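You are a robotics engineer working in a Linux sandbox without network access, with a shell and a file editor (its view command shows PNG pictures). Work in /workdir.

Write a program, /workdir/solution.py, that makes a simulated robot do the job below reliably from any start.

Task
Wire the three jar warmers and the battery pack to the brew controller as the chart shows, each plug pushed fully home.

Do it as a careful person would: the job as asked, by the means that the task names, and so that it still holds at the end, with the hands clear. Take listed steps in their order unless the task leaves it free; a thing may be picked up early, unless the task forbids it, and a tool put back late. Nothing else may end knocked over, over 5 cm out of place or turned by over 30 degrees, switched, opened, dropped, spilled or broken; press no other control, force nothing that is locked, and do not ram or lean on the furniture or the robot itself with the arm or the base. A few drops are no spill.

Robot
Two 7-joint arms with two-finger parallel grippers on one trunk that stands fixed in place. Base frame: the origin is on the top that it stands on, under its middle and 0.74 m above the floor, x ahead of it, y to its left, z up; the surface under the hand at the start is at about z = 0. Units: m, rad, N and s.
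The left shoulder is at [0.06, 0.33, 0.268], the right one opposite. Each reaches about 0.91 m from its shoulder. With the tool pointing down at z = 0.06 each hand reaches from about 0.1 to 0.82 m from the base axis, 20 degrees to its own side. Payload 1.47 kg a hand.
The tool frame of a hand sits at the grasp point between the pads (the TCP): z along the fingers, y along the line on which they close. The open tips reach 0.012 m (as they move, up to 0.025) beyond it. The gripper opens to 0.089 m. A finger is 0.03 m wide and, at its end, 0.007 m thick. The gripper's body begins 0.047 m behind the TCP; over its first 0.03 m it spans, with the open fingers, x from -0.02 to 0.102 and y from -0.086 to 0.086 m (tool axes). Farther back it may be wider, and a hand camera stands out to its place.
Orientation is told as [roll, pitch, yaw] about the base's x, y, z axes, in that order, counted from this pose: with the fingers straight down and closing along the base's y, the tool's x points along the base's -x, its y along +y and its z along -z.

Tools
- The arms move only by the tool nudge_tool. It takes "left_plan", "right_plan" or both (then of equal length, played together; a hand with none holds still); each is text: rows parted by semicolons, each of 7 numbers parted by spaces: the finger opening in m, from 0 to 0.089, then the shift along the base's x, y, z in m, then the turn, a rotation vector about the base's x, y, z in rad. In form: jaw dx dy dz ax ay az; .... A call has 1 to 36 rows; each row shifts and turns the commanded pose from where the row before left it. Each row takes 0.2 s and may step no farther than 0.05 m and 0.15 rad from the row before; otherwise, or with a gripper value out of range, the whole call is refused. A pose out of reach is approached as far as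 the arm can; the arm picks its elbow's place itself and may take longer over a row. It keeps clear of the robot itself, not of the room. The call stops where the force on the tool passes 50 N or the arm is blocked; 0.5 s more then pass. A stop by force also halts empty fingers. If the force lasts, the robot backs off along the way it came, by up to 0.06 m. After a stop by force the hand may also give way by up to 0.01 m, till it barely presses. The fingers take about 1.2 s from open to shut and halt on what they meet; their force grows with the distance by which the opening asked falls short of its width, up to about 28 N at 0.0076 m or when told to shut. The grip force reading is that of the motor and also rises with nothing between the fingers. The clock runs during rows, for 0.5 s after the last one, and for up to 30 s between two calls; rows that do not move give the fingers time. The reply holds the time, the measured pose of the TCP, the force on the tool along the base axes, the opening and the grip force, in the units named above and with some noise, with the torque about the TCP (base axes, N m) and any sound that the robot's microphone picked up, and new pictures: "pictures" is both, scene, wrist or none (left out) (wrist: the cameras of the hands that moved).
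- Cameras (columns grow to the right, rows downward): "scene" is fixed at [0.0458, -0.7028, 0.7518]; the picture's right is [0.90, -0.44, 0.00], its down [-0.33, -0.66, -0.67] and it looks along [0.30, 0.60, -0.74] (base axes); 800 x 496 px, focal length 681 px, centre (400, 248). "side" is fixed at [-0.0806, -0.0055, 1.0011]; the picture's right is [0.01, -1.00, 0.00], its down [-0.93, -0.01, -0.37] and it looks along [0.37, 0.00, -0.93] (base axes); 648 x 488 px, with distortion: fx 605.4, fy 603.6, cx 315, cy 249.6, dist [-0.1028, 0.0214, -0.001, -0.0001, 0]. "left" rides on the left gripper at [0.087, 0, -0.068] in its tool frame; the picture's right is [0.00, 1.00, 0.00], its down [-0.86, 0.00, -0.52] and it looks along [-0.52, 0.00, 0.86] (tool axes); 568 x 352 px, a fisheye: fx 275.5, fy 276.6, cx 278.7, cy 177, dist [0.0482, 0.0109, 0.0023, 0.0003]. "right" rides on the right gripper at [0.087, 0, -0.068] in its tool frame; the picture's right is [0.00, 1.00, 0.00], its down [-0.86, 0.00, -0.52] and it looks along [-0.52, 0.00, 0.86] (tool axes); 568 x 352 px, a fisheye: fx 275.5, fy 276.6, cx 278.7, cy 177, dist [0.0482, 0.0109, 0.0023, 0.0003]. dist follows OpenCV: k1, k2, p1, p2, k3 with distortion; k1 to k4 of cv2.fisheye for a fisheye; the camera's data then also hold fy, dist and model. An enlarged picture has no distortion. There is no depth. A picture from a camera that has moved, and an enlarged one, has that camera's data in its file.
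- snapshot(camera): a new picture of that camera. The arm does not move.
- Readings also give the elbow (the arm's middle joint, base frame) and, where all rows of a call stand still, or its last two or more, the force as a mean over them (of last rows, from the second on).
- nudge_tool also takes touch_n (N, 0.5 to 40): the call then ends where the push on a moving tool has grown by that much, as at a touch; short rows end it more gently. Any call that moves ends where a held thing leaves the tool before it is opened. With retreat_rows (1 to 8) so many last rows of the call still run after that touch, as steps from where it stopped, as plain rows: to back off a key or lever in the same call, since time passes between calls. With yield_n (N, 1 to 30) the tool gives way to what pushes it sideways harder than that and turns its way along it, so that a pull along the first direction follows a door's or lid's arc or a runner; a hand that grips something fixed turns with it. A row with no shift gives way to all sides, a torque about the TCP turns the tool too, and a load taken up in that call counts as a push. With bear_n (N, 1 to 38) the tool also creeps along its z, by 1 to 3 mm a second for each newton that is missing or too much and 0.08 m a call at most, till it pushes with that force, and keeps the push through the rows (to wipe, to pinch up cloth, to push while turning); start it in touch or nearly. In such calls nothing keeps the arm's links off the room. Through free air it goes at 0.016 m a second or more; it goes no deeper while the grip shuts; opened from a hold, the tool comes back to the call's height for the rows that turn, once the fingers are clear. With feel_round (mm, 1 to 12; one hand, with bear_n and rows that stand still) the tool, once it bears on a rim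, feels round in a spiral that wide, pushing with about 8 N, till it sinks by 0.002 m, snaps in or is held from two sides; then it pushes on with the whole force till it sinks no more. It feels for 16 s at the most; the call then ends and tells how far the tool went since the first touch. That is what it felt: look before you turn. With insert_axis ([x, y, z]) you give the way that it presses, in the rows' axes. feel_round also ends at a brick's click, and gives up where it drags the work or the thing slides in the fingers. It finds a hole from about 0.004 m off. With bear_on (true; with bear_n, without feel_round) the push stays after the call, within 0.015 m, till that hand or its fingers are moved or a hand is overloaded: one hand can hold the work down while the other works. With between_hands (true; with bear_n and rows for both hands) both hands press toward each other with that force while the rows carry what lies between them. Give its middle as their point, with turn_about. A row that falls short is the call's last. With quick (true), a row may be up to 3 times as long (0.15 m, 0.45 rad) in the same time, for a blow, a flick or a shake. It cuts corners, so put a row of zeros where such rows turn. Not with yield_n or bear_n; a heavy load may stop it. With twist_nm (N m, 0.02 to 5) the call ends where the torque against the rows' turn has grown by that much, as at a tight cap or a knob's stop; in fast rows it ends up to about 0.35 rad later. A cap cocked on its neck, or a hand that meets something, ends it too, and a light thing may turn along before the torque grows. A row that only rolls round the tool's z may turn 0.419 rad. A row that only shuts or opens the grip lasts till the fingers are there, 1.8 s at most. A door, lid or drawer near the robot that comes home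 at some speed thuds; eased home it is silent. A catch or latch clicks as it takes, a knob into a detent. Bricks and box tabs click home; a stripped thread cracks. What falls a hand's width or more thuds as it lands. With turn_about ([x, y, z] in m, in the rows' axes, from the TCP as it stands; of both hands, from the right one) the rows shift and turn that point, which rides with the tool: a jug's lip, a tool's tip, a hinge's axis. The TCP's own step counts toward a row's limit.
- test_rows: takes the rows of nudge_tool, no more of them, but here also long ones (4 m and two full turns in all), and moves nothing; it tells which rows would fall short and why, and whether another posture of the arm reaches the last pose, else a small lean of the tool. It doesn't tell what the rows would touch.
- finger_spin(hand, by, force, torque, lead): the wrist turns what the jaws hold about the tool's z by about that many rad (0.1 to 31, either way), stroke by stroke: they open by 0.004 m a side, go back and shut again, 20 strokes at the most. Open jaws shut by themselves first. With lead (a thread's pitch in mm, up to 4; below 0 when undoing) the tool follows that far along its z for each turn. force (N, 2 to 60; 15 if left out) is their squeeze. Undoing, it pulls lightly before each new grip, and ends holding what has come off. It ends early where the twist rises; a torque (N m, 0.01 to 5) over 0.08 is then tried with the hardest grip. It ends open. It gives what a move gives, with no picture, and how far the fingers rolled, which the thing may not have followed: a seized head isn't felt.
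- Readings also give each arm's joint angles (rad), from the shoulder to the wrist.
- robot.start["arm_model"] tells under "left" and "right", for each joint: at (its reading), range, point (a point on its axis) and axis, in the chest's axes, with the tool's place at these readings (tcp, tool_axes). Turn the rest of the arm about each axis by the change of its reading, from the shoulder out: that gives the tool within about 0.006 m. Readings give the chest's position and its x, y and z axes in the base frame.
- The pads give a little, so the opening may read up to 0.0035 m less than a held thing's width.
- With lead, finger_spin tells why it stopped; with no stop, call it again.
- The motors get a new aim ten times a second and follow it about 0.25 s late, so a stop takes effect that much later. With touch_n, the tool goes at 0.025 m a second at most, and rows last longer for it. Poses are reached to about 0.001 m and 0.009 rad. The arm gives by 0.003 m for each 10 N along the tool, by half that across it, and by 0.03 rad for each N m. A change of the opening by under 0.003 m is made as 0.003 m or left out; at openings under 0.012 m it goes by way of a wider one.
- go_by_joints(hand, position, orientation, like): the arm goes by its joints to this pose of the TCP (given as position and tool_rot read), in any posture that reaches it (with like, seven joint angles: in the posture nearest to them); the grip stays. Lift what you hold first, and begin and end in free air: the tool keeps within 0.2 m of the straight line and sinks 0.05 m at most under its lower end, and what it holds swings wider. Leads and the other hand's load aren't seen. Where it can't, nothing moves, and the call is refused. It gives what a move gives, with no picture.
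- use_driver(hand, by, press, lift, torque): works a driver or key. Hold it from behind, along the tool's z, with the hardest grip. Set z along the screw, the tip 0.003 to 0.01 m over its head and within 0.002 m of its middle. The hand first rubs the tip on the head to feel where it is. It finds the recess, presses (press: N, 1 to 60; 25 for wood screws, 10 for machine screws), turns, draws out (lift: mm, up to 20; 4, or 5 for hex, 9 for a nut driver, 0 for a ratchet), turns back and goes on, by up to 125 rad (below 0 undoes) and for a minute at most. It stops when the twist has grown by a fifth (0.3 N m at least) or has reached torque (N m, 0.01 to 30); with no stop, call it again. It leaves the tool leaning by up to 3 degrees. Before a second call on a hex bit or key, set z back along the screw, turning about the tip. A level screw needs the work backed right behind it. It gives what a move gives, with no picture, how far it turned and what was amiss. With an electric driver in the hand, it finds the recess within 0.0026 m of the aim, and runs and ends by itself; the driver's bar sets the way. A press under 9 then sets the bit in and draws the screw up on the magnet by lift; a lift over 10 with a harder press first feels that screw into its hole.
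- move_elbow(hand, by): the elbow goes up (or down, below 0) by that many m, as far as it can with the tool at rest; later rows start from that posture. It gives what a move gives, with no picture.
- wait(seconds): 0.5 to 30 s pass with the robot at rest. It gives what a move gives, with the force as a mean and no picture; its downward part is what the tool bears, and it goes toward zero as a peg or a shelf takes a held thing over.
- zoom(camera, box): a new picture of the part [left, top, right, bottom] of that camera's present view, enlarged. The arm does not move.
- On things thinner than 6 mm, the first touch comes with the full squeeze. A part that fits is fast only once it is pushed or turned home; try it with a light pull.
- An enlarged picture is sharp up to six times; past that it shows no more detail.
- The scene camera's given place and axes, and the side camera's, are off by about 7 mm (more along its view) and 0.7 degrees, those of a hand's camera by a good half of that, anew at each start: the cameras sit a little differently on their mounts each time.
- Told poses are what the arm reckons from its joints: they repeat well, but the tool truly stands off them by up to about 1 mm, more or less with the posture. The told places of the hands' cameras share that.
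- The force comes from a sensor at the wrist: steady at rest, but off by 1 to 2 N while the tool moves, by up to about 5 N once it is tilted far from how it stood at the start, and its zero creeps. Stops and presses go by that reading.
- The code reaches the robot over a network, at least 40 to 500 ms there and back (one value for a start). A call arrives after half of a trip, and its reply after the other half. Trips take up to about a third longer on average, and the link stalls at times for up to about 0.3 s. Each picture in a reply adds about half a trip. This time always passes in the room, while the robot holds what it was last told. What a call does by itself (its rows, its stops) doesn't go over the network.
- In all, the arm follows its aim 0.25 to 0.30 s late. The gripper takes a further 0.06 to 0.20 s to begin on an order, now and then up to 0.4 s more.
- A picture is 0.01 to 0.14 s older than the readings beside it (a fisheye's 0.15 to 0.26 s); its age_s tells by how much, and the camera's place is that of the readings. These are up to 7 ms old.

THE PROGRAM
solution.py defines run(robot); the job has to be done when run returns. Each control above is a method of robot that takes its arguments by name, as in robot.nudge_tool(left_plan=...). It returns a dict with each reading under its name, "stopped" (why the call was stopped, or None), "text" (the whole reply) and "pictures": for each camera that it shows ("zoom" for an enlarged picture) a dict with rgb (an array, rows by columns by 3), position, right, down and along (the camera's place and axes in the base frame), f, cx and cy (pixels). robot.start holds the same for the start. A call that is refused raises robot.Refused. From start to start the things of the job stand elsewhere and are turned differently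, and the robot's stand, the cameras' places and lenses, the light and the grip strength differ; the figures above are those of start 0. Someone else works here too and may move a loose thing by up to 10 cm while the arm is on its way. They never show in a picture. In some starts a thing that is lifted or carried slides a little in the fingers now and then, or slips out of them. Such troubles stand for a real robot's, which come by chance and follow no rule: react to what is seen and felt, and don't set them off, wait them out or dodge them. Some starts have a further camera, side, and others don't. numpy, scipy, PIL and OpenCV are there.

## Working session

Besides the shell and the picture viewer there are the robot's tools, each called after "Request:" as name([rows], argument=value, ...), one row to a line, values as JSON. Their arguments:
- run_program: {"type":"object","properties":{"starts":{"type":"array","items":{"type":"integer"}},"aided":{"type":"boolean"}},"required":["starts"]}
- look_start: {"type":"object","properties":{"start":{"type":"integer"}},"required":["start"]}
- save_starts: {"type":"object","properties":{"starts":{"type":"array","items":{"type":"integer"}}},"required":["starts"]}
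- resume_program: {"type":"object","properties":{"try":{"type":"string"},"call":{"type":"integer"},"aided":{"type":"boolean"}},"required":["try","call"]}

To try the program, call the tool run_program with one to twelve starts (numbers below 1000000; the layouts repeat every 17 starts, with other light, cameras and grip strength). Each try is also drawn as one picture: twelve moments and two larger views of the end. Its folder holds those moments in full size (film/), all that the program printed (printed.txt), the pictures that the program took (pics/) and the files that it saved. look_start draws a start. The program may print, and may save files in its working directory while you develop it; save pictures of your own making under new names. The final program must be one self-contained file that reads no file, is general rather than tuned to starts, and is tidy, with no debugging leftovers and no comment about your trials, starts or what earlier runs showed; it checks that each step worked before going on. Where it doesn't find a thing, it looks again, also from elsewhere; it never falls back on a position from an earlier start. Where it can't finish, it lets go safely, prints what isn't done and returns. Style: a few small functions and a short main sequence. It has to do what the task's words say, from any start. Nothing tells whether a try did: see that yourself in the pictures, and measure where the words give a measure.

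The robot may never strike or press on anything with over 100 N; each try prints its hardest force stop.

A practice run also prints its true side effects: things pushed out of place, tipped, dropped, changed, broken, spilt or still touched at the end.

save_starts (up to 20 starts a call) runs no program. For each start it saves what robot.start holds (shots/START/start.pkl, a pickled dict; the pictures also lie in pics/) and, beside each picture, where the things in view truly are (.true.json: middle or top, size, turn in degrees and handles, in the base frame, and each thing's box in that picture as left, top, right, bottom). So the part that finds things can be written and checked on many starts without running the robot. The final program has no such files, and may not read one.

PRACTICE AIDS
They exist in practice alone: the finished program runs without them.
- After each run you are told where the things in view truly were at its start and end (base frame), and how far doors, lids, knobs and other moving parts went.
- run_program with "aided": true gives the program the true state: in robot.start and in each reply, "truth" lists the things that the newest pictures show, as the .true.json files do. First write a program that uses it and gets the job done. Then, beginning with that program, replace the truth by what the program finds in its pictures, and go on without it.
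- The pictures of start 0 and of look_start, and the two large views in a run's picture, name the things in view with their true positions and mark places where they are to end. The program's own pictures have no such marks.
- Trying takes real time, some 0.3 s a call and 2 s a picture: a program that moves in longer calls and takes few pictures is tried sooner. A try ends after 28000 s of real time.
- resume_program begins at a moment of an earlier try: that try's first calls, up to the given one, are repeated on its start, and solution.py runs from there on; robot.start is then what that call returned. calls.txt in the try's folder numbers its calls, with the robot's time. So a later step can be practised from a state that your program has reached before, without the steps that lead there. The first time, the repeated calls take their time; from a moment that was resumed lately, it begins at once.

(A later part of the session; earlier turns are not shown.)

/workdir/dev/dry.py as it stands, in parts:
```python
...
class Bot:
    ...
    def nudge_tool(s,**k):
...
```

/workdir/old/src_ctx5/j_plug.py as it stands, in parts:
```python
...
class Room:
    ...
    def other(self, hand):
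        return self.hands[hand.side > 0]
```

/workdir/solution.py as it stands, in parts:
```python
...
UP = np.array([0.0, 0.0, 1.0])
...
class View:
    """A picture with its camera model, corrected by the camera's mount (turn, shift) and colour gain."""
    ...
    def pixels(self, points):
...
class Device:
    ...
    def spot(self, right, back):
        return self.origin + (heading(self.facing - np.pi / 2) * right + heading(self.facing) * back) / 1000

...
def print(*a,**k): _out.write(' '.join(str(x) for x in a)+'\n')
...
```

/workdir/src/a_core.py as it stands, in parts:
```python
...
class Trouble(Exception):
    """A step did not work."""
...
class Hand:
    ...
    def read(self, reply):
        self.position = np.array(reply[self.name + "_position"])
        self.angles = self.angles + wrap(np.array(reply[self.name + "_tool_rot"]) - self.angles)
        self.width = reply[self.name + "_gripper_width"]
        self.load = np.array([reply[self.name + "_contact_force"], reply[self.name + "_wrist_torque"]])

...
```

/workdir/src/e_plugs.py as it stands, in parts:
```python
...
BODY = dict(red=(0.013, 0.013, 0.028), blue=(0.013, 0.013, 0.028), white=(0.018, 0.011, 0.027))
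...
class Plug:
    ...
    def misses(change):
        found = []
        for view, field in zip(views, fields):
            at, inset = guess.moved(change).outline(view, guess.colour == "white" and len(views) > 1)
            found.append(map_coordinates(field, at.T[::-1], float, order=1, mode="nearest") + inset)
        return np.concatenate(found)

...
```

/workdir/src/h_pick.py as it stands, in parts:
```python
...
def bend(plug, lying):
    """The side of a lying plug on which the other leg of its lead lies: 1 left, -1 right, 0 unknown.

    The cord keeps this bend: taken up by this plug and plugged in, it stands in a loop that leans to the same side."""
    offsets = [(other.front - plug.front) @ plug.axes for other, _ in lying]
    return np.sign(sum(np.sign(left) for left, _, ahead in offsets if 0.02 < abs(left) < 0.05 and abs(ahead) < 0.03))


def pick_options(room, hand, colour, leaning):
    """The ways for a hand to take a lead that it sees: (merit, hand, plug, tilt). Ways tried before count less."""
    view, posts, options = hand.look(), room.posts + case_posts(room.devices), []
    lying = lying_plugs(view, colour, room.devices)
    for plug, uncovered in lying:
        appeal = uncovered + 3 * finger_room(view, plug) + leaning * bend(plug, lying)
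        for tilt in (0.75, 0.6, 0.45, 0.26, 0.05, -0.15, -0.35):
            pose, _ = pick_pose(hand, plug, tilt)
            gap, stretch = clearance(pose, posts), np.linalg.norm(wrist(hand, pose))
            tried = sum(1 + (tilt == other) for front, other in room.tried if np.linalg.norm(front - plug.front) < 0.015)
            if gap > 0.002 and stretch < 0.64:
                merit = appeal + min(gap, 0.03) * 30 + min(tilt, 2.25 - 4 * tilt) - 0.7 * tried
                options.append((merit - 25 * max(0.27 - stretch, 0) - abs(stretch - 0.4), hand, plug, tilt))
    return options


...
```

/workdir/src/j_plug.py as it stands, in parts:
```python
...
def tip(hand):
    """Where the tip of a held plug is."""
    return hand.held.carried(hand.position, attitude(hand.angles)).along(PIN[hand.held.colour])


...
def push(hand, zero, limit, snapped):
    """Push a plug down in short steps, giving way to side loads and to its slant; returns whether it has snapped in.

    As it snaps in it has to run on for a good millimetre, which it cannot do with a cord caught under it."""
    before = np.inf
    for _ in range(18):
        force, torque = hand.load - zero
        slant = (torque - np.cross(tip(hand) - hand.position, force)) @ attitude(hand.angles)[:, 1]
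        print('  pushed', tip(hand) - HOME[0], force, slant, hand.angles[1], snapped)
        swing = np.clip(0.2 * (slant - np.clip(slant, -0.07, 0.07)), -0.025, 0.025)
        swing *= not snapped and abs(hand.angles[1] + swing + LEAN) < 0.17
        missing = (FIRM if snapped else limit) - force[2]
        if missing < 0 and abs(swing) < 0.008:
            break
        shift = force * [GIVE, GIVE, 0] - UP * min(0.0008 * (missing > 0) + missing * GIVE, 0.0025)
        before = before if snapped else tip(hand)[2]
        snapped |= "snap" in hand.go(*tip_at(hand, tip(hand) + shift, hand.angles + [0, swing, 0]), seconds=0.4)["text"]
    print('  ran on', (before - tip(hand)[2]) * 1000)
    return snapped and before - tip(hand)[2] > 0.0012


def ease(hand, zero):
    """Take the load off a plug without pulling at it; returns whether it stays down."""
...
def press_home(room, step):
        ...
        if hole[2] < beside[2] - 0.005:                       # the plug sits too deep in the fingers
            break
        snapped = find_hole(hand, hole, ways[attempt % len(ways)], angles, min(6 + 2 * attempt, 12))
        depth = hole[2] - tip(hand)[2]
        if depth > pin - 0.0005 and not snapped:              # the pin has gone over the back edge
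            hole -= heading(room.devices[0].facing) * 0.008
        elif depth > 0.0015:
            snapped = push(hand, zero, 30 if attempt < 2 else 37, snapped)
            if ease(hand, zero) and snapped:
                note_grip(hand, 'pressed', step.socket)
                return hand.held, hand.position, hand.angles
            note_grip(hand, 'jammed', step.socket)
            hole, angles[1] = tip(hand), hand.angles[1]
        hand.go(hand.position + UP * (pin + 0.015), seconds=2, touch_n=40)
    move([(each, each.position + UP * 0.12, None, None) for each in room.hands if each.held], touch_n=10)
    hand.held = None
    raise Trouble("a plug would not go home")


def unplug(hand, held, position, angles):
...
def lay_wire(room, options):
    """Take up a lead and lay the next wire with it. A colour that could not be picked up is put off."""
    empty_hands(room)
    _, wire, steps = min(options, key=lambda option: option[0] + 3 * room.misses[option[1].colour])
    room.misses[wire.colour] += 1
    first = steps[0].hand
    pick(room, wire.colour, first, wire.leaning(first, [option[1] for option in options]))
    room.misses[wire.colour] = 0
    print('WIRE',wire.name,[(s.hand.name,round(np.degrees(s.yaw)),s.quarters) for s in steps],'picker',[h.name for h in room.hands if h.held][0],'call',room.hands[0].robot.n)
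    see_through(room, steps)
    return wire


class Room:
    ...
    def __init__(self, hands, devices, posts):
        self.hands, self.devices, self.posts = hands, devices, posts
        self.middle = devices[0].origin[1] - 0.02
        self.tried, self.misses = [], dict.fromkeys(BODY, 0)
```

```bash
cd /workdir/dev; for r in 018_start36 024_start24 024_start36 026_start31 035_start130 032_start120; do echo "== $r"; n=$(grep -n "slipped out\|left the tool" ../runs/$r/log.txt | head -1 | cut -d: -f1); sed -n "$((n-7)),$((n+1))p" ../runs/$r/log.txt | sed 's/ q\[[^]]*\]//g; s/ m\[[^]]*\]//g; s/0\././g' | cut -c1-250; done
```

```text
== 018_start36
  [169] t=387.6 nudge_tool L p[.4037, -.123, .0714] r[.007, -.585, .0] f[-9.1, 11.3, 26.6] w.0131/28.0  
pushed .014 [ .0004 -.0004  .0114] [-9.1 11.3 26.6] False
  [170] t=389.1 nudge_tool L p[.4038, -.1231, .0723] r[-.002, -.579, .005] f[.1, .2, 1.2] w.0128/27.9 {'touch_n': 40} 
  [171] zoom left
GRIP pressed left blue call 171 width .0128 truth ([-96.0, -38.9, -8.1], (-21.0, 0)) ('front-socket', [.5, -.5, 12.3])
  [172] t=39.9 nudge_tool L p[.4038, -.1229, .0719] r[-.002, -.579, .004] f[.0, .0, 1.6] w.0179/.3  
  [173] t=392.9 nudge_tool L p[.3882, -.1229, .1215] r[-.002, -.578, .004] f[.0, .3, 1.1] w.0179/.0  
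  [174] t=393.7 nudge_tool L p[.3883, -.123, .1214] r[-.002, -.578, .004] f[-.1, .3, 1.2] w.0179/.0  ['stopped in row 1 (right hand): the held thing left the tool; the commanded pose is now the measured one']
TROUBLE a hand fell short of its goal (stopped in row 1 (right hand): the held thing left the tool; the commanded pose is now the measured one)
== 024_start24
  [1095] snapshot scene
  [1096] t=2647.5 nudge_tool R p[.2699, -.0407, .342] r[.002, -.415, .601] f[.5, 1.1, 1.0] w.0883/.0  
  [1097] t=2649.9 nudge_tool R p[.2502, -.0546, .3965] r[.002, -.417, .601] f[.6, .8, .9] w.0883/.1  
  [1098] t=2652.9 nudge_tool R p[.2307, -.0549, .3968] r[.002, -.417, .601] f[.7, .8, 1.1] w.0883/.1  
  [1099] t=266.7 nudge_tool R p[.3293, -.4007, .3606] r[-.005, .0, -1.578] f[-.4, .4, .2] w.0883/.1  
  [1100] t=2661.8 go_by_joints R p[.3298, -.4002, .3596] r[-.005, .0, -1.567] f[-.4, .4, .2] w.0883/.2 {'hand': 'right', 'position': [.33, -.4, .36], 'orientation': [-.0, -.0, -1.5707963267948966], 'like': [.1, -.7, 0, 2.3, 0, 1.55, -1.45]} 
  [1101] t=2666.8 nudge_tool L p[.3829, -.0165, .6468] r[.004, .525, 2.85] f[.1, -.6, -.8] w.0125/28.1  
TROUBLE a plug slipped out of the left hand 1101
  [1102] snapshot scene
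== 024_start36
  [811] t=1937.8 nudge_tool L p[.3033, -.2021, .0682] r[-.035, -.759, .019] f[-.8, 2.2, 33.1] w.0195/27.6  
  pushed [-.0018  .0006  .0049] [-.1  2.4 31. ] False
  [812] t=1939.1 nudge_tool L p[.3032, -.2021, .0681] r[-.038, -.761, .023] f[-2.0, 4.0, 36.7] w.0195/27.4  
  pushed [-.0019  .0006  .0048] [-1.3  4.2 34.6] False
  [813] t=194.4 nudge_tool L p[.3032, -.2019, .0643] r[-.044, -.761, .023] f[-.2, -.5, 33.3] w.0192/27.7  
  pushed [-.0019  .0008  .001 ] [ .5 -.3 31.2] False
  [814] t=1942.4 nudge_tool L p[.3034, -.2014, .0653] r[-.002, -.731, -.002] f[-.6, -.2, 2.3] w.012/28.3 {'touch_n': 40} 
TROUBLE a plug slipped out of the left hand 814
  [815] snapshot scene
== 026_start31
GRIP jammed left white call 338 width .012 truth None ('front-socket', [-1.4, 1.0, 4.7])
  [339] t=799.8 nudge_tool L p[.2155, -.2319, .1026] r[.087, -.81, -1.627] f[.1, -.2, -.2] w.012/28.3  
TROUBLE a plug would not go home 339
  [340] snapshot scene
  [341] t=801.4 nudge_tool L p[.2155, -.2319, .1025] r[.085, -.81, -1.625] f[-.2, -.2, -.2] w.0179/.4  
  [342] t=803.4 nudge_tool L p[.2161, -.2317, .1522] r[.085, -.81, -1.625] f[-.3, -.8, -.7] w.0179/.1  
  [343] t=806.6 nudge_tool L p[.1562, -.1811, .2599] r[.089, -.812, -1.628] f[-.2, -.1, -.7] w.0179/.5  
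  [344] t=813.2 nudge_tool L p[.2458, .1192, .3121] r[.042, -.391, 3.063] f[-.3, -.5, .0] w.0179/.0  ['heard: thud, thud', 'stopped in row 30 (right hand): the held thing left the tool; the commanded pose is now the measured one']
a plug slipped out of the right hand
== 035_start130
  [2546] t=5301.0 nudge_tool L p[.2584, -.0141, .3424] r[.0, -.424, .197] f[-1.7, -.5, -.6] w.0885/.1  
  [2547] zoom left
  [2548] t=5304.3 nudge_tool L p[.2696, .0407, .3422] r[.003, -.415, -.599] f[-1.1, -.4, -.3] w.0885/.0  
  [2549] zoom left
CATCH left white call 2549 fit .78 front [ .3428 -.031   .2572] way [-.0496 -.3851 -.9216] truth None
ANGLES [ .0837 -.3376  1.6039]
  [2550] t=5311.7 nudge_tool R p[.33, .0186, .6644] r[-.002, 1.052, -1.578] f[-2.4, -1.4, -.6] w.0121/28.2  
TROUBLE a plug slipped out of the right hand 2550
  [2551] snapshot scene
== 032_start120
  [1230] zoom right
PICK right white [ .3967 -.2907  .0305] [-.0001  .4497 -1.6236] .338 .062 False [-1.0633 -1.0202 -.0362]
  [1231] t=2339.3 nudge_tool R p[.3959, -.2911, .1005] r[.005, .447, -1.627] f[1.9, .9, .6] w.0308/.1  
  [1232] t=234.9 nudge_tool R p[.3968, -.2908, .0462] r[-.005, .45, -1.622] f[1.6, .6, .8] w.0308/.1  
  [1233] t=2342.5 nudge_tool R p[.3966, -.2911, .0311] r[.0, .45, -1.623] f[1.7, .6, .8] w.0308/.1 {'touch_n': 8} 
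  [1234] t=2343.9 nudge_tool R p[.3967, -.2912, .031] r[.002, .45, -1.625] f[2.1, .5, 1.0] w.0173/27.7  
  [1235] t=2346.1 nudge_tool R p[.3966, -.2902, .1113] r[.002, .45, -1.625] f[2.1, .6, .3] w.0173/28.0  
  [1236] t=2348.9 nudge_tool R p[.3961, -.2903, .3415] r[.002, .447, -1.625] f[1.9, .8, .2] w.0/22.6  ['heard: thud', 'stopped in row 12 (right hand): the held thing left the tool; the commanded pose is now the measured one']
TROUBLE2 a plug slipped out of the right hand 1236
```

```bash
cd /workdir; python - <<'E'
p='src/h_pick.py'; s=open(p).read()
s=s.replace('''    The cord keeps this bend: taken up by this plug and plugged in, it stands in a loop that leans to the same side."""
    offsets = [(other.front - plug.front) @ plug.axes for other, _ in lying]
    return np.sign(sum(np.sign(left) for left, _, ahead in offsets if 0.02 < abs(left) < 0.05 and abs(ahead) < 0.03))
''','''    The cord keeps this bend: taken up by this plug and plugged in, it stands in a loop that leans to the same side.
    Only a lead that lies at ease, with its legs side by side and 0.04 m apart, shows its bend."""
    offsets = [(other.front - plug.front) @ plug.axes for other, _ in lying if other.axes[:, 2] @ plug.axes[:, 2] > 0.98]
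    return np.sign(sum(np.sign(left) for left, _, ahead in offsets if abs(abs(left) - 0.04) < 0.006 and abs(ahead) < 0.01))
''')
open(p,'w').write(s)
p='src/j_plug.py'; s=open(p).read()
s=s.replace("return snapped and before - tip(hand)[2] > 0.0012","return snapped and before - tip(hand)[2] > 0.0011")
s=s.replace("            if ease(hand, zero) and snapped:\n","            if ease(hand, zero) and snapped and hole[2] - tip(hand)[2] > pin - 0.0008:\n")
s=s.replace('''    hand.held = None
    raise Trouble("a plug would not go home")
''','''    hand.held = None
    room.jams += 1
    raise (Trouble if room.jams < 8 else Stuck)("a plug would not go home")
''')
s=s.replace("option[0] + 3 * room.misses[option[1].colour])","option[0] + room.misses[option[1].colour] // 2 * 4)")
s=s.replace("self.tried, self.misses = [], dict.fromkeys(BODY, 0)","self.tried, self.misses, self.jams = [], dict.fromkeys(BODY, 0), 0")
open(p,'w').write(s)
E
cd dev; cat off.py | head -30; sed -i "s/^for run in \[.*\]:$/for run in sys.argv[1:]:/" t43.py; python t43.py 036_start144 036_start145 036_start146 036_start147 036_start150 036_start152 036_start153 036_start156 036_start157 036_start158 036_start159 036_start160 035_start137 035_start131 035_start132 032_start121 032_start117 2>&1 | cut -c1-330
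```

```text
import sys,glob,json,os,time,pickle
sys.path.insert(0,'/workdir/dev')
from mont import mont
for f in sorted(glob.glob("/workdir/src/[a-y]*.py")): exec(compile(open(f).read(),f,'exec'))
np.set_printoptions(precision=4,suppress=True,linewidth=200)
def pic(f):
    f=f.replace('.png','').replace('.json','')
    d=json.load(open(f+'.json')); d={k:(np.array(v) if isinstance(v,list) else v) for k,v in d.items()}
    d['rgb']=cv2.imread(f+'.png')[:,:,::-1].copy(); return d
def zooms(run): return [pic(f) for f in sorted(glob.glob(f'/workdir/runs/{run}*/pics/*_zoom.png'))]
def show(ims,cols,h=None,names=None,rgb=True):
    ims=[(np.clip(i,0,255).astype(np.uint8) if i.dtype!=bool else i.astype(np.uint8)*255) for i in ims]
    ims=[(np.dstack([i]*3) if i.ndim==2 else i[:,:,::-1]).copy() for i in ims]
    cv2.imwrite('/workdir/dev/v/m.jpg',mont(ims,cols,h,names),[1,90])
def draw(view,plug,im=None,col=(255,255,0),k=1):
    im=np.clip(view.rgb,0,255).astype(np.uint8) if im is None else im
    at,rim=plug.outline(view)
    for p in at[rim]: cv2.circle(im,tuple(np.round((p+0.5)*k-0.5).astype(int).tolist()),1,col,-1)
    a,b=[tuple(np.round((view.pixels(plug.along(d))+0.5)*k-0.5).astype(int).tolist()) for d in (0,PIN[plug.colour])]
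    cv2.line(im,a,b,(0,255,0),1); return im
def crop(view,plug,size=0.07,out=280):
    c=view.pixels(plug.along(-0.012)); h=size/2*view.focal[0]/np.linalg.norm(plug.front-view.origin); k=out/2/h
    im=cv2.warpAffine(np.clip(view.rgb,0,255).astype(np.uint8),np.array([[k,0,out/2-k*c[0]],[0,k,out/2-k*c[1]]]),(out,out),flags=cv2.INTER_CUBIC)
    at,rim=plug.outline(view)
    T=lambda p: tuple(np.round((p-c)*k+out/2).astype(int).tolist())
    for p in at[rim]: cv2.circle(im,T(p),1,(255,255,0),-1)
    cv2.line(im,T(view.pixels(plug.front)),T(view.pixels(plug.along(PIN[plug.colour]))),(0,255,0),1)
    return im

def run7(s):
8 chart -0.23..0.17 r:l46-4.2 l42+4.3 l27-4.8 l23+4.4 r47+4.3 r43-4.3 | b:l49+4.1 l38-5.3 l34+5.2 r57+4.0 r53-4.3 | w:r40+5.1 r36-4.4
9 chart -0.33..0.07 r:l36-5.1 l32+5.1 l8-2.0 r37+5.0 r33-5.0 | b:l47-5.3 l44+5.3 l25-3.6 l21+3.6 r40-4.8 | w:r30+4.2 r26-3.1
10 chart -0.23..0.17 r:l41-4.9 l37+5.3 l19-4.1 l15+4.6 r42+5.2 r38-5.2 | b:l44+4.1 l24-4.6 l20+3.9 r50+4.2 r46-4.3 | w:r35+5.0 r31-4.1
11 chart -0.28..0.12 r:l46-4.0 l42+4.1 l2904.6 l2604.7 r47+4.0 r43-3.7 | b:l49+4.1 l39-5.2 l35+5.3 r56+4.3 r52-4.3 | w:r40+5.0 r36-4.5
14 chart -0.33..0.07 r:l36-5.1 l32+5.2 l13-3.6 l10+2.2 r37+5.2 r33-5.3 | b:l42-5.3 l38+4.8 l28-4.9 l25+4.8 r47+3.7 r44-4.2 | w:r30+5.0
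16 chart -0.25..0.15 r:l41-5.2 l37+5.3 l19-3.4 l15+3.4 r42+5.1 r38-5.3 | b:l51-3.9 l47+4.3 l28-4.5 l24+4.1 r45-4.3 | w:r35+5.0
0 chart -0.25..0.15 r:l41-4.9 l37+5.3 l17-4.6 l13+3.4 r42+5.1 r38-5.3 | b:l48-3.9 l44+4.2 l30-4.5 l26+4.7 r49+2.5 r45-4.3 | w:r35+5.0 r31-3.6
3 chart -0.23..0.17 r:l36-5.1 l32+5.0 l14-4.1 l10+2.6 r37+5.1 r33-5.0 | b:l43-3.6 l39+5.2 l28-4.6 l24+4.3 r45+3.9 r42-4.3 | w:r30+4.6 r26-3.1
4 chart -0.23..0.17 r:l36-4.6 l32+5.0 l12-3.1 r37+5.2 r33-5.1 | b:l43-4.3 l39+5.0 l24-4.4 l20+4.2 r45+4.1 r41-4.3 | w:r30+4.4 r26-2.4
5 chart -0.23..0.17 r:l41-5.0 l37+5.2 l17-4.2 l13+3.3 r42+5.3 r38-5.2 | b:l44+4.2 l31-4.8 l27+4.7 r50+3.9 r46-4.3 | w:r35+5.0 r31-4.1
6 chart -0.18..0.22 r:l41-4.9 l37+5.3 l22-4.2 l18+4.4 r42+5.2 r38-5.3 | b:l44+4.1 l32-4.8 l28+4.2 r52+4.0 r48-4.3 | w:r34+5.1
7 chart -0.23..0.17 r:l36-4.7 l32+4.7 l13-4.1 l9+3.0 r37+5.1 r33-5.2 | b:l43-3.5 l39+5.2 l22-3.4 l18+2.7 r47+4.0 r43-4.3 | w:r29+4.4
1 chart -0.23..0.17 r:l46-4.3 l42+4.3 l21-3.5 l1803.4 r47+5.3 r43-4.9 | b:l53-4.3 l49+4.3 l30-4.8 l26+4.2 r55+4.1 r51-4.3 | w:r40+3.5 r36-3.2
12 chart -0.23..0.17 r:l46-4.0 l42+4.3 l28-4.8 l25+4.7 r47+4.3 r43-4.3 | b:l53-3.4 l49+4.2 l36-5.1 l32+5.0 r56+4.0 r52-4.3 | w:r40+4.8 r36-4.4
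13 chart -0.23..0.17 r:l46-3.9 l42+4.1 l31-4.8 l27+4.7 r47+4.0 r43-4.3 | b:l49+4.0 l39-5.2 l35+5.2 r54+4.0 r50-4.3 | w:r39+5.1
2 chart -0.28..0.12 r:l46-4.3 l42+4.3 l20-4.8 l17+4.5 r47+4.3 r43-4.3 | b:l53-3.7 l49+4.3 l30-5.0 l27+4.9 r57+4.0 r53-4.3 | w:r40+5.1 r36-4.4
15 chart -0.23..0.17 r:l46-4.0 l42+4.3 l23-4.6 l19+4.4 r47+4.2 r43-4.2 | b:l49+4.0 l38-5.2 l34+5.0 r53+4.2 r49-4.2 | w:r40+5.0 r36-4.4
```

```bash
cd /workdir; python - <<'E'
p='src/h_pick.py'; s=open(p).read()
s=s.replace("+ leaning * bend(plug, lying)","+ 2 * (bend(plug, lying) == leaning)")
open(p,'w').write(s)
E
for s in 144 145 146 147 150 152 153 156 157 158 159 160; do echo $s $(head -1 runs/036_start$s/log.txt | cut -c1-75); done; cat dev/mk.sh; cat dev/mk2.sh
```

```text
144 [1] t=1.7 nudge_tool L p[0.4287, 0.2645, 0.3705] r[0.0, -0.002, 0.0] f[0.
145 [1] t=1.0 nudge_tool L p[0.3545, 0.166, 0.3704] r[0.0, 0.0, 0.0] f[0.1, 0
146 [1] t=1.4 nudge_tool L p[0.381, 0.2624, 0.3702] r[0.0, -0.001, 0.0] f[0.2
147 [1] t=1.6 nudge_tool L p[0.3584, 0.1575, 0.3706] r[0.003, -0.002, 0.0] f[
150 [1] t=1.7 nudge_tool L p[0.4556, 0.0806, 0.3697] r[0.0, 0.0, 0.002] f[-0.
152 [1] t=1.5 nudge_tool L p[0.3961, 0.2389, 0.3705] r[0.0, -0.004, -0.002] f
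153 [1] t=1.2 nudge_tool L p[0.4025, 0.2271, 0.3699] r[0.0, 0.0, 0.002] f[0.1
156 [1] t=1.7 nudge_tool L p[0.313, 0.6396, 0.3701] r[-0.002, 0.0, 0.0] f[0.0
157 [1] t=1.6 nudge_tool L p[0.4046, 0.2252, 0.3701] r[-0.002, 0.002, 0.004]
158 [1] t=1.6 nudge_tool L p[0.4188, 0.1956, 0.3698] r[0.0, -0.002, -0.002] f
159 [1] t=1.3 nudge_tool L p[0.3875, 0.2519, 0.3705] r[0.0, -0.002, 0.0] f[0.
160 [1] t=1.7 nudge_tool L p[0.4149, 0.2034, 0.3699] r[0.0, -0.002, 0.0] f[0.
#!/bin/bash
# usage: dev/mk.sh main.py [nodebug]
cd /workdir
cat src/[a-y]*.py $1 > solution.py; [ -z "$2" ] && cat dev/state.py >> solution.py
[ -z "$2" ] && cat dev/dbg.py >> solution.py
python -m py_compile solution.py && wc -l solution.py
#!/bin/bash
# main = z_main + experiment file (first line dropped)
cd /workdir; (cat src/z_main.py; tail -n +2 $1) > /tmp/m.py; dev/mk.sh /tmp/m.py
```

```bash
cd /workdir; cat > dev/e19.py <<'E'
#
# ======== fault injection (practice only): the fingers open for a moment at chosen points
import sys as _sys, collections as _co
_CASES={(.4287,.2645):[(1,'pick',8,'upper'),(7,'pick',8,'upper')],
 (.381,.2624):[(2,'sight_plug',5,'upper')],
 (.3961,.2389):[(1,'sight_plug',5,'upper')],
 (.4025,.2271):[(1,'catch',3,'lower'),(3,'catch',3,'upper'),(7,'catch',3,'upper')],
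 (.4046,.2252):[(1,'slip_out',1,'upper'),(5,'slip_out',1,'upper')],
 (.4188,.1956):[(2,'carry',2,'lower'),(4,'carry',2,'upper')],
 (.3875,.2519):[(3,'carry',4,'upper'),(7,'slip_out',1,'upper')],
 (.313,.6396):[(2,'change_places',3,'upper'),(4,'change_places',3,'lower')],
 (.4149,.2034):[(2,'pick',8,'upper'),(3,'pick',7,'upper'),(6,'pick',8,'upper')],
 (.3545,.166):[(6,'sight_plug',1,'upper')],
 (.3584,.1575):[],
 (.4556,.0806):[(1,'pick',8,'upper'),(4,'catch',3,'upper')]}
_S=dict(wire=1,count=_co.Counter(),faults=[],room=None,name='')
def shot(room):
    r=room.hands[0].robot; c=View(r.start['pictures']['scene']); x,y=c.pixels(room.devices[0].spot(0,70)+UP*0.06)
    x,y=np.clip(x,130,670),np.clip(y,130,366); r.zoom(camera='scene',box=[int(x-130),int(y-130),int(x+130),int(y+130)]); print('SHOT',r.n)
_move,_lay,_see,_go=move,lay_wire,see_through,run
def lay_wire(room,options):
    _S['room']=room; w=_lay(room,options); _S['wire']+=1; _S['count'].clear(); _S['name']=''; shot(room); return w
def see_through(room,steps):
    _S['name']='b2' if steps[0].hand.side<0 and steps[0].hand is not None and [h for h in room.hands if h.held][0].held.colour=='blue' else ''
    return _see(room,steps)
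def move(goals,seconds=0.0,**options):
    f=_sys._getframe(1)
    while f.f_code.co_name in('go','grip','release','move'): f=f.f_back
    name=f.f_code.co_name; hand=goals[0][0]; r=hand.robot
    if r.t>4500: raise SystemError('dev time limit')
    reply=_move(goals,seconds,**options); _S['count'][name]+=1
    if _S['name'] and name in('carry','let_go','withdraw','slip_out') and min(hand.position[2],hand.other.position[2])<0.37: print('AT',name,hand.name); shot(_S['room'])
    for fault in _S['faults']:
        if fault[:3]==(_S['wire'],name,_S['count'][name]):
            _S['faults'].remove(fault)
            hs=sorted([h for h in (hand,hand.other) if h.held or h.width<0.022 and h.jaw==0],key=lambda h:h.position[2])
            if not hs: print('INJECT none',fault); break
            h=hs[0 if fault[3]=='lower' else -1]; print('INJECT',fault,h.name,r.n)
            r.nudge_tool(**{h.name+'_plan':'; '.join(['0.04 0 0 0 0 0 0']*8)}); r.nudge_tool(**{h.name+'_plan':'; '.join(['0 0 0 0 0 0 0']*6)})
            shot(_S['room']); _move([(h,None,None,None)])
    return reply
def run(robot):
    p=np.array(robot.start['left_position'][:2]); _S['faults']=list(_CASES[min(_CASES,key=lambda c:np.linalg.norm(p-c))]); print('FAULTS',_S['faults'])
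    return _go(robot)
E
dev/mk2.sh dev/e19.py; rm -rf old/src_ctx13b; cp -r src old/src_ctx13b; grep -n "^def move\|^def run\|_run=run" solution.py
```

```text
1526 solution.py
191:def move(goals, seconds=0.0, **options):
1403:def run(robot):
1441:def move(goals,seconds=0.0,**options):
1457:def run(robot):
1520:_run=run
1521:def run(robot):
```

```bash
cd /workdir; sed -i "s/(3,'catch',3,'upper'),(7,'catch',3,'upper')/(3,'carry',1,'upper'),(7,'change_places',1,'upper')/; s/(4,'catch',3,'upper')/(4,'carry',1,'upper')/" dev/e19.py; dev/mk2.sh dev/e19.py; grep -n "'carry',1" dev/e19.py
```

```text
1526 solution.py
7: (.4025,.2271):[(1,'catch',3,'lower'),(3,'carry',1,'upper'),(7,'change_places',1,'upper')],
15: (.4556,.0806):[(1,'pick',8,'upper'),(4,'carry',1,'upper')]}
```

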